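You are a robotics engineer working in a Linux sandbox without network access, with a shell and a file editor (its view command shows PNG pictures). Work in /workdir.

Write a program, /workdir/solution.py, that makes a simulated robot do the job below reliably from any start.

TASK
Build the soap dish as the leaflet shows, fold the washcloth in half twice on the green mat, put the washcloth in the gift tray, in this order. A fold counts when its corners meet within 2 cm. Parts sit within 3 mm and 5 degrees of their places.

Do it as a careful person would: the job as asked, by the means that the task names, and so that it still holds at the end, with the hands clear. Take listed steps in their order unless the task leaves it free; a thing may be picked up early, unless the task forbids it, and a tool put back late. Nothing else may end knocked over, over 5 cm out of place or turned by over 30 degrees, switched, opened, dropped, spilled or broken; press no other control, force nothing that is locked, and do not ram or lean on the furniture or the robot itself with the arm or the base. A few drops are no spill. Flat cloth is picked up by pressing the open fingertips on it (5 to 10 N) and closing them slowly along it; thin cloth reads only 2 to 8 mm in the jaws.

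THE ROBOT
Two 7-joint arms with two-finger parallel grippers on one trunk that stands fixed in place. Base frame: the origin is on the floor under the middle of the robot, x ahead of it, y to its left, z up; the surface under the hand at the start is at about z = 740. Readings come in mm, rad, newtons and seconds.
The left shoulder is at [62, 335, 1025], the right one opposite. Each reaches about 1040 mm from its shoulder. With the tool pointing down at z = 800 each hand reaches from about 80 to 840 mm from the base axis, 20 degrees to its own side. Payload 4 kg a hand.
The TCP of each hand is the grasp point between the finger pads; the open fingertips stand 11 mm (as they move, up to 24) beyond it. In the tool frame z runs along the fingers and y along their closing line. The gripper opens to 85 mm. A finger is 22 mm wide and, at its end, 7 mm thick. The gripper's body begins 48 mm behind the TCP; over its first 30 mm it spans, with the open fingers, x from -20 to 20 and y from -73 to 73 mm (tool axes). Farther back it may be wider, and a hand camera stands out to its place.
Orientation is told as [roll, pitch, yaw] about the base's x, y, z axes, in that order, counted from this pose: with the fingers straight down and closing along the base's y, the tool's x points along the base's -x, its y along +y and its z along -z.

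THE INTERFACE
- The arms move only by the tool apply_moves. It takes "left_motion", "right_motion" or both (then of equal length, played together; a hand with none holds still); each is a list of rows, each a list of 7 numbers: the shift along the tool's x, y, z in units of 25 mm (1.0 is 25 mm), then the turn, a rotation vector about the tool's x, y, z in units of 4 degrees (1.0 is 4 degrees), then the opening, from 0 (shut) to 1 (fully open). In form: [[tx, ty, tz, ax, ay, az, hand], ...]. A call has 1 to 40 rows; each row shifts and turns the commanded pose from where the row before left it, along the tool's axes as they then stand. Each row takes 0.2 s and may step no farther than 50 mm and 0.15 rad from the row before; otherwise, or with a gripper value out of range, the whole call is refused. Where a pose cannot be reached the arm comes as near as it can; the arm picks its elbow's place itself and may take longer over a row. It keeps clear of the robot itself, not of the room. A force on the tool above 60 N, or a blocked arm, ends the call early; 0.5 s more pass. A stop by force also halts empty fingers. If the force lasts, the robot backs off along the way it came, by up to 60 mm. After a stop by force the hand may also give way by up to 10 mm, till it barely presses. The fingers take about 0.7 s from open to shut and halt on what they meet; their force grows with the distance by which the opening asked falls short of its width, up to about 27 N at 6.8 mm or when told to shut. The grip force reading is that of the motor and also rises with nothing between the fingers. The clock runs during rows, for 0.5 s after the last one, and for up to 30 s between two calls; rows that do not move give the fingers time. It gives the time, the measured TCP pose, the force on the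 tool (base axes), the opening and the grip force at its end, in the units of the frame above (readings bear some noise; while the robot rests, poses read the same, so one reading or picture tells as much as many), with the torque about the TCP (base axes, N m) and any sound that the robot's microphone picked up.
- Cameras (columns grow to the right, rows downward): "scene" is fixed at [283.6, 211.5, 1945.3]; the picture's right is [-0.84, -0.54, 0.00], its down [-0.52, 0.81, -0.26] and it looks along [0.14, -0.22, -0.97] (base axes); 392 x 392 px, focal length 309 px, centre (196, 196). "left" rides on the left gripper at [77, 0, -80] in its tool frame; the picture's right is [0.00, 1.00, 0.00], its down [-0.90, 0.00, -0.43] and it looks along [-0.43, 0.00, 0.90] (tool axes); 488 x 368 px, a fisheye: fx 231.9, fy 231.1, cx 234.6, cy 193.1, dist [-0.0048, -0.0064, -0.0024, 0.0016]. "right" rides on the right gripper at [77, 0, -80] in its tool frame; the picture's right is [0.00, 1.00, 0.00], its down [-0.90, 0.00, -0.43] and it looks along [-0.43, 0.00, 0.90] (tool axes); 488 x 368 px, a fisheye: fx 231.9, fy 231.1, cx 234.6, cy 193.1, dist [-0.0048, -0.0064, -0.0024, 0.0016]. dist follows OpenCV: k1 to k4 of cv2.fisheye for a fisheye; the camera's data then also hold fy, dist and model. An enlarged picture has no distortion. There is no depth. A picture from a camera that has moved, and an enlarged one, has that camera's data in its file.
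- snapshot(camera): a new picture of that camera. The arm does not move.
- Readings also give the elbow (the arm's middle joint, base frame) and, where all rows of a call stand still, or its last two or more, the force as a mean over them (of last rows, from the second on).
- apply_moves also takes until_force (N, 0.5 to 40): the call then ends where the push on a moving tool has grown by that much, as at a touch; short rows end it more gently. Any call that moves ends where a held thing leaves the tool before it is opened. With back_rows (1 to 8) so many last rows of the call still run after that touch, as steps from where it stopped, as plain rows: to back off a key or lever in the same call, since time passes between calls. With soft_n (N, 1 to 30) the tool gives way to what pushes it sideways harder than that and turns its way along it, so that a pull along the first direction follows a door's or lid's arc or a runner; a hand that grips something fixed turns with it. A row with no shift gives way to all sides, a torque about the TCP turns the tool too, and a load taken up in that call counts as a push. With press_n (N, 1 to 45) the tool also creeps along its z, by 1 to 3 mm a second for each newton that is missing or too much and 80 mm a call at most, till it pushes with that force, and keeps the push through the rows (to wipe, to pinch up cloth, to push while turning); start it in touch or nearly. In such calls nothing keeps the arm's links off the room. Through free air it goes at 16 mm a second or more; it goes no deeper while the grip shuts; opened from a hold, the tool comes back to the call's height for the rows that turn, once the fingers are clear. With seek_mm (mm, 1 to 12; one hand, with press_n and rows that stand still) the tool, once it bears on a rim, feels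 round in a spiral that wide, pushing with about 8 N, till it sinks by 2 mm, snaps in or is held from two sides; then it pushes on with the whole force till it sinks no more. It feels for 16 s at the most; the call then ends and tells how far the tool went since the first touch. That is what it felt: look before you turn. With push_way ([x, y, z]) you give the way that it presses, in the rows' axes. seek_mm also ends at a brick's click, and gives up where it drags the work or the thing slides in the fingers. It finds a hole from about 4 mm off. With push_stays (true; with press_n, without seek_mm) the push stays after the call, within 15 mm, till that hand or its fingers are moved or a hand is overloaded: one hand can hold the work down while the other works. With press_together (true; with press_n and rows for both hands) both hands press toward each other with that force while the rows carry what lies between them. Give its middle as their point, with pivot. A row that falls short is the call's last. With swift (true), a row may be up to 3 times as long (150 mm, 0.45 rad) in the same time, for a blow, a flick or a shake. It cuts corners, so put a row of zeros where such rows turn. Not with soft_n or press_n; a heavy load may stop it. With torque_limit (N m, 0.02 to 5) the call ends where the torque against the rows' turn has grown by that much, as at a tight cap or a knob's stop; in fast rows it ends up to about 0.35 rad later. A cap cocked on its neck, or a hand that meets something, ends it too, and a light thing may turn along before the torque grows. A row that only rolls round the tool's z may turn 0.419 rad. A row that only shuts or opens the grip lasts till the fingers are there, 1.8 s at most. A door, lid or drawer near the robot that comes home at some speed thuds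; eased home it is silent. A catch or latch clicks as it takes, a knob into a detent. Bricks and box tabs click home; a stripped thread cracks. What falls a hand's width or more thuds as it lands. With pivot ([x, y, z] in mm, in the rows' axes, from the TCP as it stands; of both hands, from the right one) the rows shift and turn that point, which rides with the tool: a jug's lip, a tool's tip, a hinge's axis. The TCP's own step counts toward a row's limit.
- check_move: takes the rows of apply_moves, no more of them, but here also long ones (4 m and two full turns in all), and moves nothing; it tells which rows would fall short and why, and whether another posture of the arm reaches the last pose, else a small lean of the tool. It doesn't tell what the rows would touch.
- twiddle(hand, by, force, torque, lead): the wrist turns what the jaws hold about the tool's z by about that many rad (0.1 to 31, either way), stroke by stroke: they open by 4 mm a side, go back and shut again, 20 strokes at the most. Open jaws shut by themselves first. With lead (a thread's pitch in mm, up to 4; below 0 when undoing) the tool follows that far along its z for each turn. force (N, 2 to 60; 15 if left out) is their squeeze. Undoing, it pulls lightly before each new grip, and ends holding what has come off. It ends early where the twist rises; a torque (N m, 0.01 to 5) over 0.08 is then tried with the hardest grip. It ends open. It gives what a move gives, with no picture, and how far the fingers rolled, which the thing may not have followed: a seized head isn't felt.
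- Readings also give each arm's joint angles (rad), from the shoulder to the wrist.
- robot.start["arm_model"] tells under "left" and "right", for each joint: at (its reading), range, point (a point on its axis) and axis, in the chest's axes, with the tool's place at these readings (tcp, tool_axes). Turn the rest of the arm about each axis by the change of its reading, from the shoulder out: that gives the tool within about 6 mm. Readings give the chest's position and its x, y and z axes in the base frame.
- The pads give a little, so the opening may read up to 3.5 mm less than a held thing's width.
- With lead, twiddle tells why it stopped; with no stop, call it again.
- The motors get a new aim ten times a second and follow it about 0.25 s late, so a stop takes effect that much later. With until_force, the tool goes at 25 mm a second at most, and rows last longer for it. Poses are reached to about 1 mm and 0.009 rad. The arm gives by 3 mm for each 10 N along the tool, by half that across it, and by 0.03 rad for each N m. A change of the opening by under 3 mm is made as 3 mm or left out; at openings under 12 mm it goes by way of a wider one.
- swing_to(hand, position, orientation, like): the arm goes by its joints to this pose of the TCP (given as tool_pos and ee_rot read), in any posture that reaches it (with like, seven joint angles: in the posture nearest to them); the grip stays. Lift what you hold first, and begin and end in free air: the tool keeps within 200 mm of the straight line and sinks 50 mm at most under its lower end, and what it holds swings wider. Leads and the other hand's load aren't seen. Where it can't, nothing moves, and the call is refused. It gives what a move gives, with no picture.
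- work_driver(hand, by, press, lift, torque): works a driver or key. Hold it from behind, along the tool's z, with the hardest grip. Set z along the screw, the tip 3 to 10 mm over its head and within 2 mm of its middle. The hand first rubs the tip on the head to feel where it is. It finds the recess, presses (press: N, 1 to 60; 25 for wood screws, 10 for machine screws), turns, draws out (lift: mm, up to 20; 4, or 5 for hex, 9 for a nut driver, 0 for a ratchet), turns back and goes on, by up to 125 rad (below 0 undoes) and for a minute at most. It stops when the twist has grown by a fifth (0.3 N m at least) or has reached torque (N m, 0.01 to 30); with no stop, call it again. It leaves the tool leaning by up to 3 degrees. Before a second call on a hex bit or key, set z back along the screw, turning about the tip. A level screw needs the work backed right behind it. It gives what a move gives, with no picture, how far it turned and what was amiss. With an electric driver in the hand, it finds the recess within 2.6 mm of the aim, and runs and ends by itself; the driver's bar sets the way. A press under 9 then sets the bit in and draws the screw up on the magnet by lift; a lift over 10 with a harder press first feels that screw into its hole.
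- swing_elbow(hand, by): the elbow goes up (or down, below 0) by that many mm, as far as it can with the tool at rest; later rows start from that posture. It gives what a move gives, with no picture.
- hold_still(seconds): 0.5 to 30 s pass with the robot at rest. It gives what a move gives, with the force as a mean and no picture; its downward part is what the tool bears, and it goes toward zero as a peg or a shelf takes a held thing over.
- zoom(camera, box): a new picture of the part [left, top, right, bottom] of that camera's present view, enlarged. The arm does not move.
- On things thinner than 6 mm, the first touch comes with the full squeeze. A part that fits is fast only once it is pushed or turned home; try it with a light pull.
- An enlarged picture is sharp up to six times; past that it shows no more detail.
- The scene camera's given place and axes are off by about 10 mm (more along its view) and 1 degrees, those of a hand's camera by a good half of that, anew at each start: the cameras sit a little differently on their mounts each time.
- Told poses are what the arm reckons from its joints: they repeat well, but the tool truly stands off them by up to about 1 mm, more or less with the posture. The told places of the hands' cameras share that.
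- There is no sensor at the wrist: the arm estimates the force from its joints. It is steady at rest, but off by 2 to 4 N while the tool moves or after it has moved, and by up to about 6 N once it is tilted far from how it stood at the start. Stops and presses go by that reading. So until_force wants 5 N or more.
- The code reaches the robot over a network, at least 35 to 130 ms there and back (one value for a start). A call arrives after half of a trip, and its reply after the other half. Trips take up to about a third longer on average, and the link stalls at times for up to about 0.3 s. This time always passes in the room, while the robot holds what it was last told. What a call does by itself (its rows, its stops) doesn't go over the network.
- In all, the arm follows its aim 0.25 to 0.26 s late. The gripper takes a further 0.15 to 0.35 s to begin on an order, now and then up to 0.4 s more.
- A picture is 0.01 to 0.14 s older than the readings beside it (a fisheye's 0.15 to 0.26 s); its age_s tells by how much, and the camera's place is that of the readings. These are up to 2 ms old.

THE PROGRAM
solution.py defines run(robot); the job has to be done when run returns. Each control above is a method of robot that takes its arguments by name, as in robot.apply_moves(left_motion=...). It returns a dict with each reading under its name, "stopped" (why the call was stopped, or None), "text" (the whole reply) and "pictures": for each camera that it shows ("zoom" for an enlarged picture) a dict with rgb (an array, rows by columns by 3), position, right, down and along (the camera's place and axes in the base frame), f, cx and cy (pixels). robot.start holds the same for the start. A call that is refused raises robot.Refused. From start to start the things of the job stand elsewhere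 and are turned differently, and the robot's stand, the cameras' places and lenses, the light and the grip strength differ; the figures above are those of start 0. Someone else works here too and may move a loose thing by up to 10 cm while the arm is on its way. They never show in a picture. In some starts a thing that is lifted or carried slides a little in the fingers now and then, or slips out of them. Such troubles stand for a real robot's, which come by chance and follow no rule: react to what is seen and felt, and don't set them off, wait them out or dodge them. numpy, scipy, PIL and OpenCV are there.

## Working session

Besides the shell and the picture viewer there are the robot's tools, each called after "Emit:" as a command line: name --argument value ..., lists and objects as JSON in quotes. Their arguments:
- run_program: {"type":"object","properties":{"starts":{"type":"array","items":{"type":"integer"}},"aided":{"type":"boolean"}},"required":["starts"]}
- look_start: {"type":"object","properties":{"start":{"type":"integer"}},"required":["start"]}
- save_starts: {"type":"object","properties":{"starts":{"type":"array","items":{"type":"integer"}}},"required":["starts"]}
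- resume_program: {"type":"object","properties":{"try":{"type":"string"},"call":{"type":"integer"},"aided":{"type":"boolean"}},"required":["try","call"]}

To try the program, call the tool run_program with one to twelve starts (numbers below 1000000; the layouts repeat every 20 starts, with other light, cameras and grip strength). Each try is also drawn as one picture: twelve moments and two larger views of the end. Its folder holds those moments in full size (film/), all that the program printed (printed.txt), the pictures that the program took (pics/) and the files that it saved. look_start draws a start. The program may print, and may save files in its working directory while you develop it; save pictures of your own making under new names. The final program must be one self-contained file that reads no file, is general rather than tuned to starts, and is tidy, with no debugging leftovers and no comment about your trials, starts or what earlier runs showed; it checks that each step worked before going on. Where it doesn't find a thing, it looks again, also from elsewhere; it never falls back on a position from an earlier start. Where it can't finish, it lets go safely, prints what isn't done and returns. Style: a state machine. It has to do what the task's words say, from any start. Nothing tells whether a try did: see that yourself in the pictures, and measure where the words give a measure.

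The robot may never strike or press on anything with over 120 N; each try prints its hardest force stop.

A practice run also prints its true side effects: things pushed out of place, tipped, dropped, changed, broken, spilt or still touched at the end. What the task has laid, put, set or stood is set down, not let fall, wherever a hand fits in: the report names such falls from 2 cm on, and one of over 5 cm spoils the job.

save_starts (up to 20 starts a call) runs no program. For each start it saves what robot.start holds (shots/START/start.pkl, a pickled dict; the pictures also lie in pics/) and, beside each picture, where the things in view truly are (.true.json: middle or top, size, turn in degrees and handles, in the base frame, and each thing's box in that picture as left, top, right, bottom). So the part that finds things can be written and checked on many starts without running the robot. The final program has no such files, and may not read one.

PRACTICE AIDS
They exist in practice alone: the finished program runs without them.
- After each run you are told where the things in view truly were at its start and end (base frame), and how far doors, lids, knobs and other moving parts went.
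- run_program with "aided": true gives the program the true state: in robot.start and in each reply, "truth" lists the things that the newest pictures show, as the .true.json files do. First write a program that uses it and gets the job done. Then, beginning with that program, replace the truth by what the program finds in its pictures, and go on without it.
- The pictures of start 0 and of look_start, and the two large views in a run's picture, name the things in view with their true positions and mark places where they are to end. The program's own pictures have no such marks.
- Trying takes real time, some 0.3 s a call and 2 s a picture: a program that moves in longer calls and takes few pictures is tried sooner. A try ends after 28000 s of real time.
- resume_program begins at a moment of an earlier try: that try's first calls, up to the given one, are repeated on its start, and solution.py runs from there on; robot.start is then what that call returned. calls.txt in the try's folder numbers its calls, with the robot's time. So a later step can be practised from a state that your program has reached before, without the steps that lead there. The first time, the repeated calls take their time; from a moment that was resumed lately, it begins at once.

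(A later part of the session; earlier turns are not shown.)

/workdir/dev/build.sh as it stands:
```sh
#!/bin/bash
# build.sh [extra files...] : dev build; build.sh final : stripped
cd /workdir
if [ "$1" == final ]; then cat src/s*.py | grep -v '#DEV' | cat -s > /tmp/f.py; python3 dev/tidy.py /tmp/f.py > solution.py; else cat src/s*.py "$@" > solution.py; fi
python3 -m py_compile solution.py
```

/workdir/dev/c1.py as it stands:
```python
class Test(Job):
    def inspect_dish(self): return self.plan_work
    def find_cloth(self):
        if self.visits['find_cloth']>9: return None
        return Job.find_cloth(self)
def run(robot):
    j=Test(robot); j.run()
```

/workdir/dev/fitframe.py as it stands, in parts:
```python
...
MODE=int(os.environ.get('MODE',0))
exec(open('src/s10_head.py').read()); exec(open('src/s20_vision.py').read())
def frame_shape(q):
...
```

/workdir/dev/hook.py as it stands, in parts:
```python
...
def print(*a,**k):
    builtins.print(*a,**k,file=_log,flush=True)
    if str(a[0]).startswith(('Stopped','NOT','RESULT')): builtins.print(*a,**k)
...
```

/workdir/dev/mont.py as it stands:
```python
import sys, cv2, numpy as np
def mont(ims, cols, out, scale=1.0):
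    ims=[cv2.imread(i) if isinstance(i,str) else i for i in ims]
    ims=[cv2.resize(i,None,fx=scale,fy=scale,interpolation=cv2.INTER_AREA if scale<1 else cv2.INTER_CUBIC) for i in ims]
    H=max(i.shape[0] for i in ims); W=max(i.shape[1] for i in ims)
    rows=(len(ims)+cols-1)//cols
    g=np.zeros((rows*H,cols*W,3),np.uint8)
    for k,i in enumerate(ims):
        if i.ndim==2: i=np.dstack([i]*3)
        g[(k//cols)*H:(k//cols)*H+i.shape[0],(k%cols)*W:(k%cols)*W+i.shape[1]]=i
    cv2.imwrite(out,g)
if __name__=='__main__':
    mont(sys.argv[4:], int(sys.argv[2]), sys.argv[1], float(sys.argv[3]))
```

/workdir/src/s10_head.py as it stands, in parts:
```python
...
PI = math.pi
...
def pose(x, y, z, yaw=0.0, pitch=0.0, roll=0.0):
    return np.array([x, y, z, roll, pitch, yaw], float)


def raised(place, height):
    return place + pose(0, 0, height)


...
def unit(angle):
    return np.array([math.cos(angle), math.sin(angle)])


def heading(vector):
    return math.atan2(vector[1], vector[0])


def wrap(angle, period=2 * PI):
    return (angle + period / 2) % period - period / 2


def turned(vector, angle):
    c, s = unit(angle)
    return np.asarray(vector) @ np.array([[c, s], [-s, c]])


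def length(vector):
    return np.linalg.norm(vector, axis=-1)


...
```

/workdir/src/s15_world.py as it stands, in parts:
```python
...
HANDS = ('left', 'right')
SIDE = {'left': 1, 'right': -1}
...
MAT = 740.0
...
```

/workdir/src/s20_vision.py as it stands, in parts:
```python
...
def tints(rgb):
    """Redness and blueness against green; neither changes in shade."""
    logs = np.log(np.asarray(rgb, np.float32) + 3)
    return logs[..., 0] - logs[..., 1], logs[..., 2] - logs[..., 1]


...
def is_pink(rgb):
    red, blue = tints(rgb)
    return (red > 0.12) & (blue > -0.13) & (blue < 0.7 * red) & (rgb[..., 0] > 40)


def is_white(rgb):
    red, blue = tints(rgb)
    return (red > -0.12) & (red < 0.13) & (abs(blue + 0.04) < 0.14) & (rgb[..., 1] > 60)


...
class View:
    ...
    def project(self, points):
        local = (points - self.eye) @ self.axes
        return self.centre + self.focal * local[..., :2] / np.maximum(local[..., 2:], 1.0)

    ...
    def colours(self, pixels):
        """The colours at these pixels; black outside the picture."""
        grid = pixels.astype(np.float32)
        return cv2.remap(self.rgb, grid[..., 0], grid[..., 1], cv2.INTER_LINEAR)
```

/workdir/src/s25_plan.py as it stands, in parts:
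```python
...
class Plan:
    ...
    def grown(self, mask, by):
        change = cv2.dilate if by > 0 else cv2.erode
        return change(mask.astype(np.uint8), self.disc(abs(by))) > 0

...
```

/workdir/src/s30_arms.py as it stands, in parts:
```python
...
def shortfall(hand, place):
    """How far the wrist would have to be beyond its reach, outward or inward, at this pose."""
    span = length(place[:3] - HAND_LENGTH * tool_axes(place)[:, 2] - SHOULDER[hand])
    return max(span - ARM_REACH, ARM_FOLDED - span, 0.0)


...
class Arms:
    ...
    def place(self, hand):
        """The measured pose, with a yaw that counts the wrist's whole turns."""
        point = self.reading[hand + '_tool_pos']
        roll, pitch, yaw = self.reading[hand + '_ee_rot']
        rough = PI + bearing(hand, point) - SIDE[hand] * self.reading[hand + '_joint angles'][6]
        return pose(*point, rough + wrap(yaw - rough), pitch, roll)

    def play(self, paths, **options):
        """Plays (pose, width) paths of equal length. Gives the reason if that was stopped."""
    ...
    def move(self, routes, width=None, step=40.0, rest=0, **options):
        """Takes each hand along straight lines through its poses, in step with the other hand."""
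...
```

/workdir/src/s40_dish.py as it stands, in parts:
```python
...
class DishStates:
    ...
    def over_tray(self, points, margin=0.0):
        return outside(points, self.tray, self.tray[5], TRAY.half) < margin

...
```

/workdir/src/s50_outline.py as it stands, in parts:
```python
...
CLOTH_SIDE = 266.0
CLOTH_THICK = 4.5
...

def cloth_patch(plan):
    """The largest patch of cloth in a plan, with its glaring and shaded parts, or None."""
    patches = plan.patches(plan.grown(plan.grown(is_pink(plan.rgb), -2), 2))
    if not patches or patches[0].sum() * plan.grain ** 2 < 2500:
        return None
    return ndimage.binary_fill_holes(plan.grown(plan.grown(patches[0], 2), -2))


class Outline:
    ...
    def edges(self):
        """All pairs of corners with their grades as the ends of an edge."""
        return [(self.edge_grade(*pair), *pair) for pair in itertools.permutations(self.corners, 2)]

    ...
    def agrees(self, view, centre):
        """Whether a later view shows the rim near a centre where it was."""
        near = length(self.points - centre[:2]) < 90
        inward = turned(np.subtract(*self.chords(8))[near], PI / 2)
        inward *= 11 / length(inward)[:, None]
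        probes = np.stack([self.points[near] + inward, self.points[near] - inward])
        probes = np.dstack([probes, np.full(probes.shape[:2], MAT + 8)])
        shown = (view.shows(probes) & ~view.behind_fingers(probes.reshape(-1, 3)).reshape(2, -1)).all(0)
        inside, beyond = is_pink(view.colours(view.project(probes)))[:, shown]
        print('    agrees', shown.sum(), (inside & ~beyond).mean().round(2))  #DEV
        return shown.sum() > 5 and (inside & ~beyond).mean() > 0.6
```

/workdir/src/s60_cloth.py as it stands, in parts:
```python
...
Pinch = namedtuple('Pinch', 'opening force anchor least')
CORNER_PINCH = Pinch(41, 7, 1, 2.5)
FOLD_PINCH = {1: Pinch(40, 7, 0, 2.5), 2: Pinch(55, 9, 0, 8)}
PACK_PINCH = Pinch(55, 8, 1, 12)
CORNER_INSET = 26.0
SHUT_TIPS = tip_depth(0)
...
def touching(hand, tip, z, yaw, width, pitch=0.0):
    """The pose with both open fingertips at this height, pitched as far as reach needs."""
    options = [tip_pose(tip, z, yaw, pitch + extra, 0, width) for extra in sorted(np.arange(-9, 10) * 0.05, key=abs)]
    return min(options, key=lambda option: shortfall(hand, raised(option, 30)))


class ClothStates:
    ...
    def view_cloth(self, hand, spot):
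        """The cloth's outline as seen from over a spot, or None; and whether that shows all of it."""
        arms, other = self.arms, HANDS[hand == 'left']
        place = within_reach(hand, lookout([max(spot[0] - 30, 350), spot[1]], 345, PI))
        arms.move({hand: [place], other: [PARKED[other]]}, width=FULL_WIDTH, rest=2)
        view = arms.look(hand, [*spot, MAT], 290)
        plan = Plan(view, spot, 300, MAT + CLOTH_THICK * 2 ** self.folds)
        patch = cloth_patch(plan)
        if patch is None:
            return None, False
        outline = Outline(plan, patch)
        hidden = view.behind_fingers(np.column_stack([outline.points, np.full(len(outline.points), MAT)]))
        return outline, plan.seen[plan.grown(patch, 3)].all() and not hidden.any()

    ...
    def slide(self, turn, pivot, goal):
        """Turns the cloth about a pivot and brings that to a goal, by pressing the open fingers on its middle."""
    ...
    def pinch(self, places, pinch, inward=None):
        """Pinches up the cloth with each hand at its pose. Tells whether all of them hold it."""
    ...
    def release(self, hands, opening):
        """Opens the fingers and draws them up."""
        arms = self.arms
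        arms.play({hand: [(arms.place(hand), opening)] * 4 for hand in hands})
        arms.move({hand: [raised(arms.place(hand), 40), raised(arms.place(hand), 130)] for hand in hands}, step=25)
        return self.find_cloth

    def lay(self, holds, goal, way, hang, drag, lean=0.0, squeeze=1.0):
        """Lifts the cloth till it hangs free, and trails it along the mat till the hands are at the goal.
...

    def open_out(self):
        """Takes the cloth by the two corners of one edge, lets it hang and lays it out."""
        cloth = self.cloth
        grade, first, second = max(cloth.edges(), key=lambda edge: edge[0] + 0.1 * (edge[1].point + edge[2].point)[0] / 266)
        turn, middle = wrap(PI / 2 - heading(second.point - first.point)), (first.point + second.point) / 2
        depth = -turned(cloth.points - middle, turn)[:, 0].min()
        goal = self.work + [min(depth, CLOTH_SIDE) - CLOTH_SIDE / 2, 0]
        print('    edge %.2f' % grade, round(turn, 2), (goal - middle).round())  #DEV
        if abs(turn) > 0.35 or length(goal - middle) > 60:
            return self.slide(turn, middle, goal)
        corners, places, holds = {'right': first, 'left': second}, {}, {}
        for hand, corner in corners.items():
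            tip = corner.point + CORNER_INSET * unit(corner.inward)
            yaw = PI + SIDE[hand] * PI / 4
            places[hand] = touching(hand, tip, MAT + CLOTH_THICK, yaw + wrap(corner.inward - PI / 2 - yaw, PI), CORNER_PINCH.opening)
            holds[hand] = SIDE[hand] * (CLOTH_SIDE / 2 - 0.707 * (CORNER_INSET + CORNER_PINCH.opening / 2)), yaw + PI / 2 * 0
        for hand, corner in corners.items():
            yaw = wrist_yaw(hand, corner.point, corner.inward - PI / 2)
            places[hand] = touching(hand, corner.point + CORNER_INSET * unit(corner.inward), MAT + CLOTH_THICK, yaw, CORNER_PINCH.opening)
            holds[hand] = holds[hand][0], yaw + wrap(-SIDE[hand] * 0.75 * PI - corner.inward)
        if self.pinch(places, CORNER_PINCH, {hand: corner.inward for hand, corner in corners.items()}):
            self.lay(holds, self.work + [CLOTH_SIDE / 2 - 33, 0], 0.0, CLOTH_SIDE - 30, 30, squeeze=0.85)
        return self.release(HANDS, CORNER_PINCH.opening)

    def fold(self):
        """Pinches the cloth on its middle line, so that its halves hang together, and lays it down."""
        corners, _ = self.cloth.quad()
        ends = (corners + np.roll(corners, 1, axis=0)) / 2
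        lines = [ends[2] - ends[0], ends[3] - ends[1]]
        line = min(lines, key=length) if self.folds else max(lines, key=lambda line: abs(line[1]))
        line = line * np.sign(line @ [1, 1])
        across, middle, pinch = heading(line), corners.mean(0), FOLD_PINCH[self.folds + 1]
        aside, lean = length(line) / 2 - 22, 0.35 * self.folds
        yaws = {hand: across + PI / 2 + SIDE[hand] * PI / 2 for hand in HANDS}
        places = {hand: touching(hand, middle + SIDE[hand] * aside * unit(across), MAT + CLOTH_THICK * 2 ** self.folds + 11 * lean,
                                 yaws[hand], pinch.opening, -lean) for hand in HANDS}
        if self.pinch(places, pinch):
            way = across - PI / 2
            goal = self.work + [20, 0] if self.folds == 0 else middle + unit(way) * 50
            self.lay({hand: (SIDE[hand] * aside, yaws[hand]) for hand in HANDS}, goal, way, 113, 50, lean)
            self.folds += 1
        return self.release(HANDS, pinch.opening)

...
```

Emit:
run_program --starts '[0,1,4,10]' --aided true

```text
start 0: the program ran to its end; ended at 199 s after 106 calls; force stops 0; side effects: none; picture: runs/018_start0/film.png
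truly, at the start (base frame, mm): soap dish frame middle [432.0, -258.0, 748.0], turned -102.0 degrees; wooden slat middle [583.0, -214.0, 754.0], turned -177.0 degrees; wooden slat middle [585.0, -252.0, 754.0], turned -177.0 degrees; wooden slat middle [587.0, -290.0, 754.0], turned -177.0 degrees; wooden slat middle [589.0, -328.0, 754.0], turned -177.0 degrees; wooden slat middle [591.0, -366.0, 754.0], turned -177.0 degrees; wooden slat middle [592.0, -404.0, 754.0], turned -177.0 degrees; violet soap bar middle [681.0, -305.0, 757.0], turned -87.0 degrees; washcloth middle [547.0, 248.0, 758.0], its own corners [[599.0, 202.0, 743.0], [500.0, 245.0, 743.0], [451.0, 346.0, 752.0], [683.0, 275.0, 745.0]], 44% lying open; green mat top [734.0, -80.0, 740.0], turned 90.0 degrees; gift tray top [634.0, -307.0, 745.0], turned -87.0 degrees; gift tray middle [634.0, -307.0, 752.0], turned -87.0 degrees; wing nut middle [661.0, -650.0, 758.0], turned -180.0 degrees
truly, at the end (base frame, mm): soap dish frame middle [432.0, -258.0, 748.0], turned -102.0 degrees; wooden slat middle [583.0, -214.0, 754.0], turned -177.0 degrees; wooden slat middle [585.0, -252.0, 754.0], turned -177.0 degrees; wooden slat middle [587.0, -290.0, 754.0], turned -177.0 degrees; wooden slat middle [589.0, -328.0, 754.0], turned -177.0 degrees; wooden slat middle [591.0, -366.0, 754.0], turned -177.0 degrees; wooden slat middle [592.0, -404.0, 754.0], turned -177.0 degrees; violet soap bar middle [681.0, -305.0, 757.0], turned -87.0 degrees; washcloth middle [524.0, -10.0, 748.0], its own corners [[369.0, 62.0, 747.0], [632.0, 100.0, 743.0], [661.0, -53.0, 743.0], [501.0, -149.0, 743.0]], 69% lying open; green mat top [734.0, -80.0, 740.0], turned 90.0 degrees; gift tray top [634.0, -307.0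, 745.0], turned -87.0 degrees; gift tray middle [634.0, -307.0, 752.0], turned -87.0 degrees; leaflet middle [915.0, -109.0, 873.0], turned -92.0 degrees
NOT done: build the soap dish
NOT done: fold the washcloth twice
NOT done: put the washcloth in the tray

start 1: the program ran to its end; ended at 223 s after 116 calls; force stops 0; side effects: none; picture: runs/018_start1/film.png
truly, at the start (base frame, mm): soap dish frame middle [333.0, -227.0, 748.0], turned -94.0 degrees; wooden slat middle [530.0, -197.0, 754.0], turned 168.0 degrees; wooden slat middle [522.0, -235.0, 754.0], turned 168.0 degrees; wooden slat middle [515.0, -272.0, 754.0], turned 168.0 degrees; wooden slat middle [507.0, -309.0, 754.0], turned 168.0 degrees; wooden slat middle [500.0, -346.0, 754.0], turned 168.0 degrees; wooden slat middle [492.0, -384.0, 754.0], turned 168.0 degrees; violet soap bar middle [602.0, -309.0, 757.0], turned -102.0 degrees; washcloth middle [467.0, 223.0, 758.0], its own corners [[523.0, 183.0, 743.0], [420.0, 212.0, 743.0], [359.0, 307.0, 748.0], [596.0, 271.0, 744.0]], 44% lying open; green mat top [634.0, -80.0, 740.0], turned 90.0 degrees; gift tray top [556.0, -300.0, 745.0], turned -102.0 degrees; gift tray middle [556.0, -300.0, 752.0], turned -102.0 degrees; leaflet middle [845.0, -6.0, 873.0], turned -86.0 degrees; wing nut middle [561.0, -650.0, 758.0], turned -180.0 degrees; short wall middle [709.0, -650.0, 773.0], turned -180.0 degrees
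truly, at the end (base frame, mm): soap dish frame middle [333.0, -227.0, 748.0], turned -94.0 degrees; wooden slat middle [530.0, -197.0, 754.0], turned 168.0 degrees; wooden slat middle [522.0, -235.0, 754.0], turned 168.0 degrees; wooden slat middle [515.0, -272.0, 754.0], turned 168.0 degrees; wooden slat middle [507.0, -309.0, 754.0], turned 168.0 degrees; wooden slat middle [500.0, -346.0, 754.0], turned 168.0 degrees; wooden slat middle [492.0, -384.0, 754.0], turned 168.0 degrees; violet soap bar middle [602.0, -309.0, 757.0], turned -102.0 degrees; washcloth middle [419.0, 32.0, 747.0], its own corners [[359.0, 161.0, 743.0], [365.0, -96.0, 743.0], [358.0, -100.0, 748.0], [351.0, 154.0, 753.0]], 51% lying open; green mat top [634.0, -80.0, 740.0], turned 90.0 degrees; gift tray top [556.0, -300.0, 745.0], turned -102.0 degrees; gift tray middle [556.0, -300.0, 752.0], turned -102.0 degrees; leaflet middle [845.0, -6.0, 873.0], turned -86.0 degrees
NOT done: build the soap dish
NOT done: fold the washcloth twice
NOT done: put the washcloth in the tray

start 4: the program ran to its end; ended at 161 s after 74 calls; force stops 0; side effects: none; picture: runs/018_start4/film.png
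truly, at the start (base frame, mm): soap dish frame middle [507.0, -84.0, 748.0], turned -89.0 degrees; wooden slat middle [628.0, -110.0, 754.0], turned -180.0 degrees; wooden slat middle [628.0, -148.0, 754.0], turned -180.0 degrees; wooden slat middle [628.0, -186.0, 754.0], turned -180.0 degrees; wooden slat middle [628.0, -224.0, 754.0], turned -180.0 degrees; wooden slat middle [628.0, -262.0, 754.0], turned -180.0 degrees; wooden slat middle [628.0, -300.0, 754.0], turned -180.0 degrees; violet soap bar middle [721.0, -205.0, 757.0], turned -90.0 degrees; washcloth middle [626.0, 342.0, 759.0], its own corners [[645.0, 274.0, 743.0], [563.0, 369.0, 744.0], [589.0, 466.0, 743.0], [735.0, 295.0, 744.0]], 37% lying open; green mat top [784.0, 20.0, 740.0], turned 90.0 degrees; gift tray top [674.0, -205.0, 745.0], turned -90.0 degrees; gift tray middle [674.0, -205.0, 752.0], turned -90.0 degrees
truly, at the end (base frame, mm): soap dish frame middle [507.0, -84.0, 748.0], turned -89.0 degrees; wooden slat middle [628.0, -110.0, 754.0], turned -180.0 degrees; wooden slat middle [628.0, -148.0, 754.0], turned -180.0 degrees; wooden slat middle [628.0, -186.0, 754.0], turned -180.0 degrees; wooden slat middle [628.0, -224.0, 754.0], turned -180.0 degrees; wooden slat middle [628.0, -262.0, 754.0], turned -180.0 degrees; wooden slat middle [628.0, -300.0, 754.0], turned -180.0 degrees; violet soap bar middle [721.0, -205.0, 757.0], turned -90.0 degrees; washcloth middle [516.0, 200.0, 752.0], its own corners [[429.0, 194.0, 743.0], [526.0, 284.0, 743.0], [605.0, 58.0, 745.0], [383.0, 194.0, 743.0]], 51% lying open; green mat top [784.0, 20.0, 740.0], turned 90.0 degrees; gift tray top [674.0, -205.0, 745.0], turned -90.0 degrees; gift tray middle [674.0, -205.0, 752.0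], turned -90.0 degrees
NOT done: build the soap dish
NOT done: fold the washcloth twice
NOT done: put the washcloth in the tray

start 10: the program ran to its end; ended at 202 s after 96 calls; force stops 0; side effects: none; picture: runs/018_start10/film.png
truly, at the start (base frame, mm): soap dish frame middle [537.0, -375.0, 748.0], turned -96.0 degrees; wooden slat middle [673.0, -272.0, 754.0], turned -175.0 degrees; wooden slat middle [676.0, -309.0, 754.0], turned -175.0 degrees; wooden slat middle [680.0, -347.0, 754.0], turned -175.0 degrees; wooden slat middle [683.0, -385.0, 754.0], turned -175.0 degrees; wooden slat middle [686.0, -423.0, 754.0], turned -175.0 degrees; wooden slat middle [689.0, -461.0, 754.0], turned -175.0 degrees; violet soap bar middle [774.0, -358.0, 757.0], turned -85.0 degrees; washcloth middle [702.0, 209.0, 760.0], its own corners [[723.0, 136.0, 743.0], [650.0, 234.0, 743.0], [668.0, 335.0, 743.0], [809.0, 149.0, 744.0]], 40% lying open; green mat top [834.0, -130.0, 740.0], turned 90.0 degrees; gift tray top [727.0, -362.0, 745.0], turned -85.0 degrees; gift tray middle [727.0, -362.0, 752.0], turned -85.0 degrees
truly, at the end (base frame, mm): soap dish frame middle [537.0, -375.0, 748.0], turned -96.0 degrees; wooden slat middle [673.0, -272.0, 754.0], turned -175.0 degrees; wooden slat middle [676.0, -309.0, 754.0], turned -175.0 degrees; wooden slat middle [680.0, -347.0, 754.0], turned -175.0 degrees; wooden slat middle [683.0, -385.0, 754.0], turned -175.0 degrees; wooden slat middle [686.0, -423.0, 754.0], turned -175.0 degrees; wooden slat middle [689.0, -461.0, 754.0], turned -175.0 degrees; violet soap bar middle [774.0, -358.0, 757.0], turned -85.0 degrees; washcloth middle [648.0, 17.0, 748.0], its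 own corners [[722.0, -114.0, 744.0], [479.0, -16.0, 743.0], [667.0, 169.0, 743.0], [786.0, 47.0, 746.0]], 73% lying open; green mat top [834.0, -130.0, 740.0], turned 90.0 degrees; gift tray top [727.0, -362.0, 745.0], turned -85.0 degrees; leaflet middle [1027.0, -120.0, 873.0], turned -94.0 degrees; gift tray middle [727.0, -362.0, 752.0], turned -85.0 degrees
NOT done: build the soap dish
NOT done: fold the washcloth twice
NOT done: put the washcloth in the tray
```

```bash
cd /workdir; cat > dev/cl.sh <<'E'
#!/bin/bash
# cl.sh RUN START [range]: compact cloth log
sed -n '/^plan_work/,$p' runs/$1_start$2/log.txt | grep -vE "${EX:-zzzz}" | grep -v '\[view\|^NOT\|^Done' | sed 's/np.float64(\([-0-9.]*\))/\1/g; s/hand out of reach, approached as far as the arm can//' | tr -s ' ' | tr -d ',' | cut -c1-130| tr '\n' '|' | sed 's/|\(find_cloth\)/\n\1/g; s/find_cloth/F/g' | sed -n "${3:-1,\$}p"; echo
E
chmod +x dev/cl.sh; for s in 0 1 4; do dev/cl.sh 018 $s 1,6; done; cat > dev/cm.sh <<'E'
#!/bin/bash
# cm.sh RUN scale N [first] : rows = starts, columns = c<first>.. 
R=$1; S=$2; N=$3; F=""
for d in $(ls -d runs/${R}_start* | sort -V); do for i in $(seq ${4:-0} $((${4:-0}+N-1))); do [ -f $d/c$i.png ] && F="$F $d/c$i.png" || F="$F dev/blank.png"; done; done
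python3 dev/mont.py v/a.png ${COLS:-$N} $S $F
E
chmod +x dev/cm.sh; dev/cm.sh 018 0.5 9
```

```text
plan_work 35.8| work [522.82 30. ]
F 35.8| cloth 0 [558. 270.] area 0.428 [174. 182. 133. 213.] 27.7| TRUE open 0.44 sides [108 113 243 111]|open_out 39.3| edge 0.77 -1.26 [ -40. -283.]
F 50.1| cloth 0 [491. 53.] area 0.559 [199. 209. 139. 261.] 22.0| TRUE open 0.56 sides [120 146 263 116]|open_out 53.3| edge 0.94 -0.03 [ 10. -26.]| hover [[0.6 0.0 1.6] [0.6 0.8 0.6]]| agrees 88 1.0| agrees 87 1.0| touch [(-0.1 [1.3 -0.9 1.8]) (0.0 [0.3 2.1 2.2])]| pinch [(0.5 7.0 5.0) (1.1 7.0 0.0)]| lifted [5.0 0.0]
F 69.7| cloth 0 [491. 52.] area 0.567 [203. 234. 135. 244.] 28.2| TRUE open 0.56 sides [120 141 257 116]|open_out 72.9| edge 0.62 -0.06 [ 9. -24.]| hover [[0.0 -0.3 -0.9] [1.1 -0.4 1.2]]| agrees 88 1.0| agrees 91 1.0| touch [(-0.2 [0.4 -0.7 1.3]) (0.0 [0.3 -0.4 2.1])]| pinch [(0.8 6.8 6.3) (1.3 6.7 4.3)]| lifted [6.3 4.0]| hanging [6.3 2.0]| laid [6.3 2.0]
F 96.9| cloth 0 [481. 75.] area 0.396 [ 92. 233. 206. 372.] 66.9| TRUE open 0.99 sides [263 260 252 261]|open_out 100.3| edge 0.65 -1.6 [ 107. -121.]
F 110.5| cloth 0 [541. 28.] area 0.729 [228. 278. 246. 172.] 29.7| TRUE open 0.74 sides [263 87 250 260]|open_out 114.3| edge 0.48 0.3 [10. 27.]| hover [[-0.6 -0.9 0.0] [2.0 -0.9 -0.5]]| agrees 90 1.0| agrees 112 1.0| touch [(-0.3 [0.0 -0.4 2.0]) (0.2 [0.5 0.5 1.9])]| pinch [(0.4 7.2 5.9) (1.4 6.8 0.0)]| !! stopped in row 4 (left hand): the held thing left the tool; the commanded pose is now the measured one| lifted [5.9 0.0]

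plan_work 37.6| work [463. 34.74]
F 37.6| cloth 0 [473. 245.] area 0.434 [184. 139. 148. 240.] 41.4| TRUE open 0.44 sides [107 113 240 114]|open_out 41.1| edge 0.59 -1.41 [ -8. -254.]
F 51.7| cloth 0 [418. 59.] area 0.563 [193. 215. 144. 260.] 19.3| TRUE open 0.57 sides [127 143 263 94]|open_out 55.1| edge 0.75 -0.26 [ 21. -41.]| hover [[-1.5 -0.9 1.7] [0.1 -1.0 0.9]]| agrees 90 1.0| agrees 87 1.0| touch [(0.0 [0.3 1.2 2.0]) (0.0 [-1.1 -1.2 4.8])]| pinch [(0.7 7.3 6.0) (1.5 5.3 1.6)]| !! stopped in row 4 (left hand): the held thing left the tool; the commanded pose is now the measured one| lifted [6.0 0.5]
F 71.2| cloth 0 [419. 58.] area 0.562 [194. 218. 144. 255.] 19.8| TRUE open 0.56 sides [127 135 254 93]|open_out 74.4| edge 0.46 -0.29 [ 19. -39.]| hover [[-1.2 -0.6 1.4] [1.0 0.3 1.4]]| agrees 91 1.0| agrees 89 1.0| touch [(0.1 [0.5 -1.1 3.2]) (-0.1 [-0.4 0.5 3.6])]| pinch [(0.8 7.2 6.0) (1.2 5.8 4.4)]| lifted [6.0 4.4]| hanging [6.5 3.9]| laid [6.5 3.9]
F 99.1| cloth 0 [468. 39.] area 0.982 [260. 260. 266. 266.] 16.8| TRUE open 0.97 sides [261 227 227 254]|open_out 102.3| edge 0.54 3.14 [251. -4.]
F 120.0| cloth 0 [462. 32.] area 0.839 [217. 255. 240. 262.] 10.0| TRUE open 0.84 sides [263 230 257 200]|open_out 122.0| edge 0.65 0.52 [ 5. 58.]

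plan_work 36.6| work [575.24 174.64]
F 36.6| cloth 0 [639. 358.] area 0.341 [227. 50. 138. 257.] 47.8| TRUE open 0.37 sides [125 100 225 92]|open_out 40.1| edge 0.67 -0.7 [ -92. -205.]
F 50.5| cloth 0 [537. 202.] area 0.302 [130. 197. 136. 142.] 21.2| TRUE open 0.44 sides [139 132 239 84]|open_out 52.9| edge 0.24 0.31 [ 10. -30.]| hover [[0.7 -1.3 0.3] [1.0 -0.2 1.1]]| agrees 145 0.01
F 60.6| cloth 0 [538. 202.] area 0.300 [127. 196. 136. 142.] 28.9| TRUE open 0.44 sides [139 132 239 84]|open_out 64.6| edge 0.24 0.31 [ 9. -29.]| hover [[-0.2 -2.8 0.5] [0.2 0.0 0.1]]| agrees 153 0.01
F 72.2| cloth 0 [538. 202.] area 0.299 [133. 199. 136. 134.] 29.1| TRUE open 0.44 sides [139 132 239 84]|open_out 76.3| edge 0.26 0.32 [ 9. -29.]| hover [[-1.7 -0.2 3.0] [1.5 -0.8 0.2]]| agrees 151 0.03
F 84.2| cloth 0 [537. 202.] area 0.298 [132. 197. 137. 135.] 28.7| TRUE open 0.44 sides [139 132 239 84]|open_out 88.2| edge 0.26 0.31 [ 9. -29.]| hover [[-1.5 -0.2 0.9] [0.4 -1.0 1.4]]| agrees 156 0.02
```

View /workdir/v/a.png

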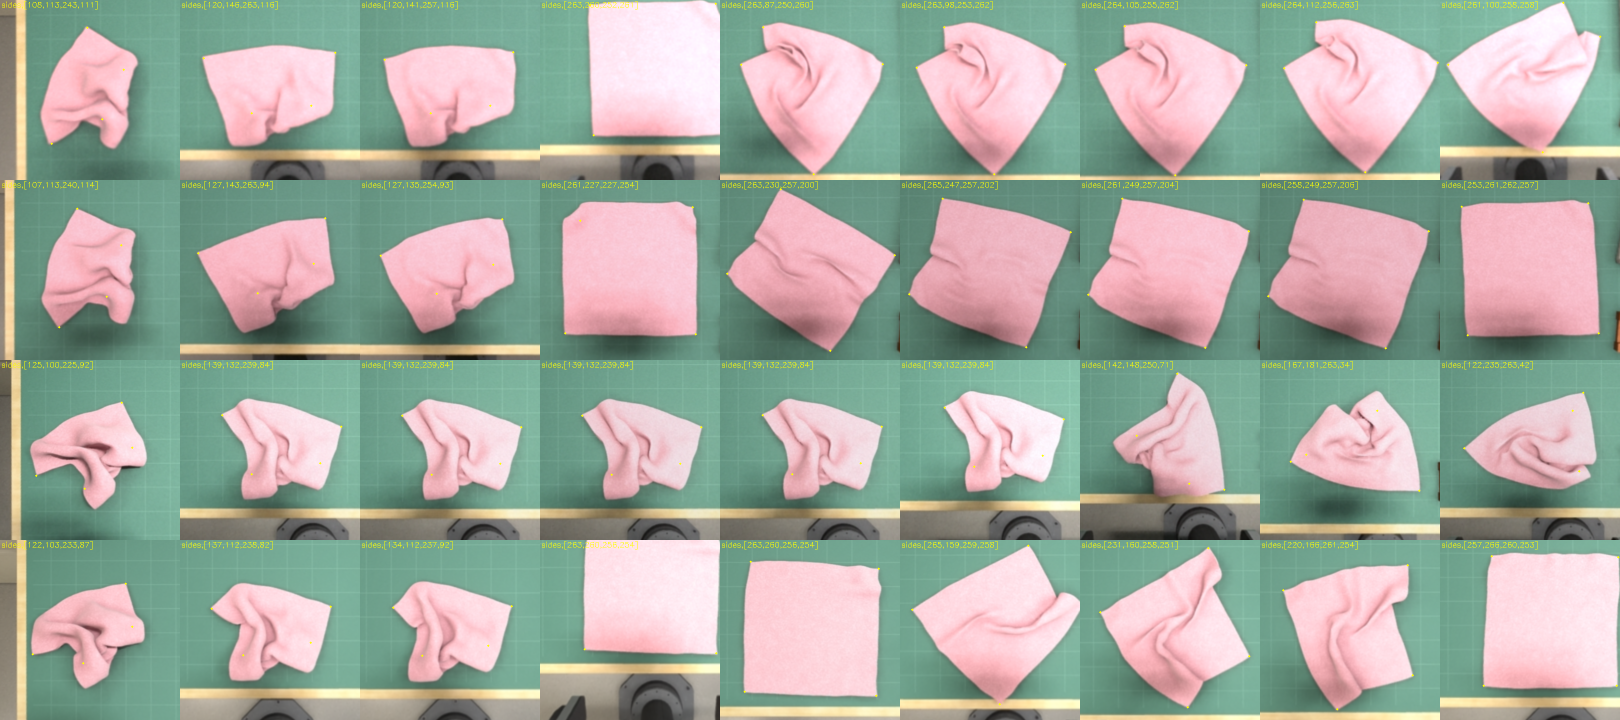

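```bash
cd /workdir; for s in 0 1; do dev/cl.sh 018 $s 7,10 | sed 's/| hover [^|]*//g; s/| agrees [^|]*//g; s/| touch [^|]*//g'; done; python3 - <<'E'
import cv2,numpy as np
for f in ('018_start0/c3','018_start4/c2','018_start10/c3'):
    im=cv2.imread('/workdir/runs/'+f+'.png')[...,::-1].astype(float)
    for p in ((60,300),(150,250),(240,250),(150,200),(120,100)): print(f,p,im[p[0]-3:p[0]+3,p[1]-3:p[1]+3].mean((0,1)).round(),end=' ')
    print()
E
```

```text
F 130.7| cloth 0 [542. 27.] area 0.758 [242. 278. 240. 177.] 32.1| TRUE open 0.76 sides [263 98 253 262]|open_out 133.9| edge 0.66 0.29 [12. 31.]| pinch [(0.5 5.4 5.0) (4.0 9.0 0.0)]| lifted [5.0 0.0]
F 149.8| cloth 0 [544. 27.] area 0.774 [241. 279. 246. 181.] 31.9| TRUE open 0.78 sides [264 105 255 262]|open_out 152.9| edge 0.51 0.31 [10. 33.]| pinch [(0.3 7.2 6.3) (3.0 6.3 0.0)]| lifted [6.3 0.0]
F 169.0| cloth 0 [540. 47.] area 0.644 [206. 275. 243. 190.] 31.9| TRUE open 0.79 sides [264 112 256 263]|open_out 172.2| edge 0.61 -2.22 [124. -66.]
F 183.5| cloth 0 [485. 9.] area 0.452 [183. 258. 178. 125.] 45.0| TRUE open 0.75 sides [261 100 258 258]|open_out 188.2| edge 0.25 1.81 [ 71. 122.]

F 130.6| cloth 0 [459. 33.] area 0.872 [226. 252. 258. 256.] 12.0| TRUE open 0.88 sides [265 247 257 202]|open_out 132.6| edge 0.60 0.25 [ 7. 34.]| pinch [(0.4 6.4 4.7) (1.2 7.4 0.0)]| lifted [4.7 0.0]
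F 148.9| cloth 0 [459. 32.] area 0.887 [228. 256. 261. 256.] 17.4| TRUE open 0.88 sides [261 249 257 204]|open_out 152.0| edge 0.55 0.25 [ 8. 34.]| pinch [(1.2 7.8 4.7) (1.1 6.4 2.9)]| !! stopped in row 4 (left hand): the held thing left the tool; the commanded pose is now the measured one| lifted [4.7 0.0]
F 168.0| cloth 0 [460. 33.] area 0.893 [229. 257. 262. 255.] 15.8| TRUE open 0.89 sides [258 249 257 206]|open_out 171.0| edge 0.37 0.24 [ 9. 33.]| pinch [(0.9 8.2 4.7) (1.4 6.7 4.4)]| lifted [4.7 3.9]| hanging [4.7 3.9]| laid [4.7 3.9]
F 195.8| cloth 0 [461. 26.] area 0.994 [261. 264. 267. 266.] 8.0| TRUE open 1.0 sides [253 261 262 257]|fold 199.0| pinch [(1.2 7.1 4.4) (1.1 7.2 4.7)]| lifted [4.4 4.4]| hanging [4.4 4.4]| laid [4.4 4.4]

018_start0/c3 (60, 300) [255. 243. 255.] 018_start0/c3 (150, 250) [255. 240. 254.] 018_start0/c3 (240, 250) [255. 201. 213.] 018_start0/c3 (150, 200) [255. 234. 248.] 018_start0/c3 (120, 100) [193. 184. 180.] 
018_start4/c2 (60, 300) [129. 183. 161.] 018_start4/c2 (150, 250) [249. 216. 225.] 018_start4/c2 (240, 250) [249. 213. 221.] 018_start4/c2 (150, 200) [214. 149. 156.] 018_start4/c2 (120, 100) [249. 215. 222.] 
018_start10/c3 (60, 300) [254. 235. 243.] 018_start10/c3 (150, 250) [254. 224. 232.] 018_start10/c3 (240, 250) [ 94. 132. 113.] 018_start10/c3 (150, 200) [255. 219. 228.] 018_start10/c3 (120, 100) [254. 225. 233.] 
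```

```bash
cd /workdir; python3 - <<'E'
p='src/s20_vision.py'; s=open(p).read()
s=s.replace('''def is_white(rgb):''','''def is_glaring(rgb):
    """The cloth's colour where it is so bright that its red is clipped."""
    red, blue = tints(rgb)
    return (rgb[..., 1] > 175) & (red > -0.08) & (blue > -0.08)


def is_white(rgb):''')
open(p,'w').write(s)
p='src/s50_outline.py'; s=open(p).read()
s=s.replace('''def cloth_patch(plan):
    """The largest patch of cloth in a plan, with its glaring and shaded parts, or None."""
    patches = plan.patches(plan.grown(plan.grown(is_pink(plan.rgb), -2), 2))
    if not patches or patches[0].sum() * plan.grain ** 2 < 2500:
        return None
    return ndimage.binary_fill_holes(plan.grown(plan.grown(patches[0], 2), -2))
''','''def cloth_patch(plan, bare):
    """The patch of cloth in a plan, or None. Glare counts as cloth only where bare says that nothing white lies."""
    pink = is_pink(plan.rgb)
    patches = plan.patches(plan.grown(plan.grown(pink | is_glaring(plan.rgb) & bare, -2), 2))[:5]
    patch = max(patches, key=lambda patch: (patch & pink).sum(), default=None)
    if patch is None or patch.sum() * plan.grain ** 2 < 2500 or (patch & pink).sum() * plan.grain ** 2 < 500:
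        return None
    return ndimage.binary_fill_holes(plan.grown(plan.grown(patch, 2), -2))
''')
s=s.replace('''        inside, beyond = is_pink(view.colours(view.project(probes)))[:, shown]
''','''        colours = view.colours(view.project(probes))
        inside, beyond = (is_pink(colours) | is_glaring(colours))[0, shown], is_pink(colours)[1, shown]
''')
open(p,'w').write(s)
p='src/s60_cloth.py'; s=open(p).read()
s=s.replace("patch = cloth_patch(plan)","patch = cloth_patch(plan, ~self.over_tray(plan.xy, 20) & (plan.xy[..., 0] > self.edge - 5))")
s=s.replace("CORNER_PINCH = Pinch(41, 7, 1, 2.5)","CORNER_PINCH = Pinch(41, 7, 0, 2.5)")
s=s.replace("CORNER_INSET = 26.0","CORNER_INSET = np.array([33.0, 17.0])    # from the edge that is taken, and from the side")
a=s.index("    def open_out(self):"); b=s.index("    def fold(self):")
s=s[:a]+'''    def smooth_out(self, way, opening):
        """Undoes the pinches: the fingers press on the cloth and open, the leading ones drawing it flat."""
        arms = self.arms
        arms.move({hand: [raised(arms.place(hand), -12)] for hand in HANDS}, step=4, until_force=5)
        sweep = pose(*(opening / 2 + 3) * unit(way), 0)
        arms.play({hand: [(arms.place(hand) + share * sweep, share * opening) for share in np.linspace(0, 1, 9)]
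                   + [(arms.place(hand) + sweep, opening)] * 2 for hand in HANDS}, press_n=5)

    def open_out(self):
        """Takes the cloth by the two corners of one edge, lets it hang and lays it out."""
        def turn_for(first, second):
            return wrap(PI / 2 - heading(second.point - first.point))

        cloth = self.cloth
        grade, first, second = max(cloth.edges(), key=lambda edge: edge[0] * (1.3 + math.cos(turn_for(*edge[1:]))))
        turn, middle = turn_for(first, second), (first.point + second.point) / 2
        depth = -turned(cloth.points - middle, turn)[:, 0].min()
        goal = self.work + [min(depth, CLOTH_SIDE) - CLOTH_SIDE / 2, 0]
        places, holds = {}, {}
        for hand, corner in (('right', first), ('left', second)):
            outward = wrap(corner.inward + SIDE[hand] * 0.75 * PI)
            tip = corner.point - turned(CORNER_INSET * [1, SIDE[hand]], outward)
            yaw = PI + SIDE[hand] * PI / 2
            places[hand] = touching(hand, tip, MAT + CLOTH_THICK, yaw + outward, CORNER_PINCH.opening)
            holds[hand] = SIDE[hand] * (CLOTH_SIDE / 2 - CORNER_INSET[1] - 4), yaw
        print('    edge %.2f' % grade, round(turn, 2), (goal - middle).round())  #DEV
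        if abs(turn) > 0.8 or length(goal - middle) > 110 or any(shortfall(*item) for item in places.items()):
            return self.slide(turn, middle, goal)
        if self.pinch(places, CORNER_PINCH):
            hang = CLOTH_SIDE - CORNER_INSET[0] - CORNER_PINCH.opening / 2
            self.lay(holds, self.work + [hang - CLOTH_SIDE / 2, 0], 0.0, hang + 10, 30, squeeze=0.9)
            self.smooth_out(0.0, CORNER_PINCH.opening)
        return self.release(HANDS, CORNER_PINCH.opening)

'''+s[b:]
open(p,'w').write(s)
E
dev/build.sh dev/hook.py dev/c1.py
```

```text
(no output)
```

Emit:
run_program --starts '[0,1,4,10,2]' --aided true

```text
start 0: the program ran to its end; ended at 359 s after 154 calls; force stops 0; side effects: none; picture: runs/019_start0/film.png
truly, at the start (base frame, mm): soap dish frame middle [432.0, -258.0, 748.0], turned -102.0 degrees; wooden slat middle [583.0, -214.0, 754.0], turned -177.0 degrees; wooden slat middle [585.0, -252.0, 754.0], turned -177.0 degrees; wooden slat middle [587.0, -290.0, 754.0], turned -177.0 degrees; wooden slat middle [589.0, -328.0, 754.0], turned -177.0 degrees; wooden slat middle [591.0, -366.0, 754.0], turned -177.0 degrees; wooden slat middle [592.0, -404.0, 754.0], turned -177.0 degrees; violet soap bar middle [681.0, -305.0, 757.0], turned -87.0 degrees; washcloth middle [547.0, 248.0, 758.0], its own corners [[599.0, 202.0, 743.0], [500.0, 245.0, 743.0], [451.0, 346.0, 752.0], [683.0, 275.0, 745.0]], 44% lying open; green mat top [734.0, -80.0, 740.0], turned 90.0 degrees; gift tray top [634.0, -307.0, 745.0], turned -87.0 degrees; gift tray middle [634.0, -307.0, 752.0], turned -87.0 degrees; wing nut middle [661.0, -650.0, 758.0], turned -180.0 degrees
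truly, at the end (base frame, mm): soap dish frame middle [432.0, -258.0, 748.0], turned -102.0 degrees; wooden slat middle [583.0, -214.0, 754.0], turned -177.0 degrees; wooden slat middle [585.0, -252.0, 754.0], turned -177.0 degrees; wooden slat middle [587.0, -290.0, 754.0], turned -177.0 degrees; wooden slat middle [589.0, -328.0, 754.0], turned -177.0 degrees; wooden slat middle [591.0, -366.0, 754.0], turned -177.0 degrees; wooden slat middle [592.0, -404.0, 754.0], turned -177.0 degrees; violet soap bar middle [681.0, -305.0, 757.0], turned -87.0 degrees; washcloth middle [558.0, 34.0, 748.0], its own corners [[427.0, -84.0, 743.0], [464.0, 180.0, 743.0], [621.0, 153.0, 767.0], [626.0, -100.0, 743.0]], 76% lying open; green mat top [734.0, -80.0, 740.0], turned 90.0 degrees; gift tray top [634.0, -307.0, 745.0], turned -87.0 degrees; gift tray middle [634.0, -307.0, 752.0], turned -87.0 degrees; leaflet middle [915.0, -109.0, 873.0], turned -92.0 degrees
NOT done: build the soap dish
NOT done: fold the washcloth twice
NOT done: put the washcloth in the tray

start 1: the program ran to its end; ended at 343 s after 154 calls; force stops 0; side effects: none; picture: runs/019_start1/film.png
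truly, at the start (base frame, mm): soap dish frame middle [333.0, -227.0, 748.0], turned -94.0 degrees; wooden slat middle [530.0, -197.0, 754.0], turned 168.0 degrees; wooden slat middle [522.0, -235.0, 754.0], turned 168.0 degrees; wooden slat middle [515.0, -272.0, 754.0], turned 168.0 degrees; wooden slat middle [507.0, -309.0, 754.0], turned 168.0 degrees; wooden slat middle [500.0, -346.0, 754.0], turned 168.0 degrees; wooden slat middle [492.0, -384.0, 754.0], turned 168.0 degrees; violet soap bar middle [602.0, -309.0, 757.0], turned -102.0 degrees; washcloth middle [467.0, 223.0, 758.0], its own corners [[523.0, 183.0, 743.0], [420.0, 212.0, 743.0], [359.0, 307.0, 748.0], [596.0, 271.0, 744.0]], 44% lying open; green mat top [634.0, -80.0, 740.0], turned 90.0 degrees; gift tray top [556.0, -300.0, 745.0], turned -102.0 degrees; gift tray middle [556.0, -300.0, 752.0], turned -102.0 degrees; leaflet middle [845.0, -6.0, 873.0], turned -86.0 degrees; wing nut middle [561.0, -650.0, 758.0], turned -180.0 degrees; short wall middle [709.0, -650.0, 773.0], turned -180.0 degrees
truly, at the end (base frame, mm): soap dish frame middle [333.0, -227.0, 748.0], turned -94.0 degrees; wooden slat middle [530.0, -197.0, 754.0], turned 168.0 degrees; wooden slat middle [522.0, -235.0, 754.0], turned 168.0 degrees; wooden slat middle [515.0, -272.0, 754.0], turned 168.0 degrees; wooden slat middle [507.0, -309.0, 754.0], turned 168.0 degrees; wooden slat middle [500.0, -346.0, 754.0], turned 168.0 degrees; wooden slat middle [492.0, -384.0, 754.0], turned 168.0 degrees; violet soap bar middle [602.0, -309.0, 757.0], turned -102.0 degrees; washcloth middle [518.0, 36.0, 752.0], its own corners [[416.0, -80.0, 744.0], [457.0, 184.0, 743.0], [555.0, 133.0, 748.0], [560.0, -78.0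, 749.0]], 51% lying open; green mat top [634.0, -80.0, 740.0], turned 90.0 degrees; gift tray top [556.0, -300.0, 745.0], turned -102.0 degrees; gift tray middle [556.0, -300.0, 752.0], turned -102.0 degrees; leaflet middle [845.0, -6.0, 873.0], turned -86.0 degrees
NOT done: build the soap dish
NOT done: fold the washcloth twice
NOT done: put the washcloth in the tray

start 4: the program ran to its end; ended at 258 s after 116 calls; force stops 0; side effects: none; picture: runs/019_start4/film.png
truly, at the start (base frame, mm): soap dish frame middle [507.0, -84.0, 748.0], turned -89.0 degrees; wooden slat middle [628.0, -110.0, 754.0], turned -180.0 degrees; wooden slat middle [628.0, -148.0, 754.0], turned -180.0 degrees; wooden slat middle [628.0, -186.0, 754.0], turned -180.0 degrees; wooden slat middle [628.0, -224.0, 754.0], turned -180.0 degrees; wooden slat middle [628.0, -262.0, 754.0], turned -180.0 degrees; wooden slat middle [628.0, -300.0, 754.0], turned -180.0 degrees; violet soap bar middle [721.0, -205.0, 757.0], turned -90.0 degrees; washcloth middle [626.0, 342.0, 759.0], its own corners [[645.0, 274.0, 743.0], [563.0, 369.0, 744.0], [589.0, 466.0, 743.0], [735.0, 295.0, 744.0]], 37% lying open; green mat top [784.0, 20.0, 740.0], turned 90.0 degrees; gift tray top [674.0, -205.0, 745.0], turned -90.0 degrees; gift tray middle [674.0, -205.0, 752.0], turned -90.0 degrees
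truly, at the end (base frame, mm): soap dish frame middle [507.0, -84.0, 748.0], turned -89.0 degrees; wooden slat middle [628.0, -110.0, 754.0], turned -180.0 degrees; wooden slat middle [628.0, -148.0, 754.0], turned -180.0 degrees; wooden slat middle [628.0, -186.0, 754.0], turned -180.0 degrees; wooden slat middle [628.0, -224.0, 754.0], turned -180.0 degrees; wooden slat middle [628.0, -262.0, 754.0], turned -180.0 degrees; wooden slat middle [628.0, -300.0, 754.0], turned -180.0 degrees; violet soap bar middle [721.0, -205.0, 757.0], turned -90.0 degrees; washcloth middle [563.0, 162.0, 747.0], its own corners [[616.0, 327.0, 743.0], [701.0, 79.0, 743.0], [584.0, 21.0, 746.0], [416.0, 170.0, 743.0]], 70% lying open; green mat top [784.0, 20.0, 740.0], turned 90.0 degrees; gift tray top [674.0, -205.0, 745.0], turned -90.0 degrees; gift tray middle [674.0, -205.0, 752.0], turned -90.0 degrees; leaflet middle [965.0, 3.0, 873.0], turned -93.0 degrees
NOT done: build the soap dish
NOT done: fold the washcloth twice
NOT done: put the washcloth in the tray

start 10: the program ran to its end; ended at 339 s after 144 calls; force stops 0; side effects: none; picture: runs/019_start10/film.png
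truly, at the start (base frame, mm): soap dish frame middle [537.0, -375.0, 748.0], turned -96.0 degrees; wooden slat middle [673.0, -272.0, 754.0], turned -175.0 degrees; wooden slat middle [676.0, -309.0, 754.0], turned -175.0 degrees; wooden slat middle [680.0, -347.0, 754.0], turned -175.0 degrees; wooden slat middle [683.0, -385.0, 754.0], turned -175.0 degrees; wooden slat middle [686.0, -423.0, 754.0], turned -175.0 degrees; wooden slat middle [689.0, -461.0, 754.0], turned -175.0 degrees; violet soap bar middle [774.0, -358.0, 757.0], turned -85.0 degrees; washcloth middle [702.0, 209.0, 760.0], its own corners [[723.0, 136.0, 743.0], [650.0, 234.0, 743.0], [668.0, 335.0, 743.0], [809.0, 149.0, 744.0]], 40% lying open; green mat top [834.0, -130.0, 740.0], turned 90.0 degrees; gift tray top [727.0, -362.0, 745.0], turned -85.0 degrees; gift tray middle [727.0, -362.0, 752.0], turned -85.0 degrees
truly, at the end (base frame, mm): soap dish frame middle [537.0, -375.0, 748.0], turned -96.0 degrees; wooden slat middle [673.0, -272.0, 754.0], turned -175.0 degrees; wooden slat middle [676.0, -309.0, 754.0], turned -175.0 degrees; wooden slat middle [680.0, -347.0, 754.0], turned -175.0 degrees; wooden slat middle [683.0, -385.0, 754.0], turned -175.0 degrees; wooden slat middle [686.0, -423.0, 754.0], turned -175.0 degrees; wooden slat middle [689.0, -461.0, 754.0], turned -175.0 degrees; violet soap bar middle [774.0, -358.0, 757.0], turned -85.0 degrees; washcloth middle [656.0, 21.0, 746.0], its own corners [[717.0, 157.0, 743.0], [713.0, -84.0, 743.0], [564.0, -130.0, 745.0], [523.0, 135.0, 747.0]], 77% lying open; green mat top [834.0, -130.0, 740.0], turned 90.0 degrees; gift tray top [727.0, -362.0, 745.0], turned -85.0 degrees; leaflet middle [1027.0, -120.0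, 873.0], turned -94.0 degrees; gift tray middle [727.0, -362.0, 752.0], turned -85.0 degrees
NOT done: build the soap dish
NOT done: fold the washcloth twice
NOT done: put the washcloth in the tray

start 2: the program ran to its end; ended at 338 s after 144 calls; force stops 0; side effects: none; picture: runs/019_start2/film.png
truly, at the start (base frame, mm): soap dish frame middle [411.0, -317.0, 748.0], turned -86.0 degrees; wooden slat middle [729.0, -369.0, 754.0], turned 88.0 degrees; wooden slat middle [691.0, -368.0, 754.0], turned 88.0 degrees; wooden slat middle [653.0, -366.0, 754.0], turned 88.0 degrees; wooden slat middle [615.0, -365.0, 754.0], turned 88.0 degrees; wooden slat middle [577.0, -364.0, 754.0], turned 88.0 degrees; wooden slat middle [539.0, -363.0, 754.0], turned 88.0 degrees; violet soap bar middle [631.0, -459.0, 757.0], turned 178.0 degrees; washcloth middle [625.0, 111.0, 760.0], its own corners [[663.0, 51.0, 743.0], [581.0, 118.0, 743.0], [564.0, 231.0, 749.0], [749.0, 118.0, 745.0]], 41% lying open; green mat top [734.0, -180.0, 740.0], turned 90.0 degrees; gift tray top [632.0, -412.0, 745.0], turned 178.0 degrees; gift tray middle [632.0, -412.0, 752.0], turned 178.0 degrees; wing nut middle [661.0, -750.0, 758.0], turned -180.0 degrees
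truly, at the end (base frame, mm): soap dish frame middle [411.0, -317.0, 748.0], turned -86.0 degrees; wooden slat middle [729.0, -369.0, 754.0], turned 88.0 degrees; wooden slat middle [691.0, -368.0, 754.0], turned 88.0 degrees; wooden slat middle [653.0, -366.0, 754.0], turned 88.0 degrees; wooden slat middle [615.0, -365.0, 754.0], turned 88.0 degrees; wooden slat middle [577.0, -364.0, 754.0], turned 88.0 degrees; wooden slat middle [539.0, -363.0, 754.0], turned 88.0 degrees; violet soap bar middle [631.0, -459.0, 757.0], turned 178.0 degrees; washcloth middle [587.0, 32.0, 754.0], its own corners [[477.0, -67.0, 746.0], [573.0, 172.0, 746.0], [618.0, 162.0, 757.0], [629.0, -63.0, 757.0]], 46% lying open; green mat top [734.0, -180.0, 740.0], turned 90.0 degrees; gift tray top [632.0, -412.0, 745.0], turned 178.0 degrees; leaflet middle [928.0, -89.0, 873.0], turned -81.0 degrees; gift tray middle [632.0, -412.0, 752.0], turned 178.0 degrees
NOT done: build the soap dish
NOT done: fold the washcloth twice
NOT done: put the washcloth in the tray
```

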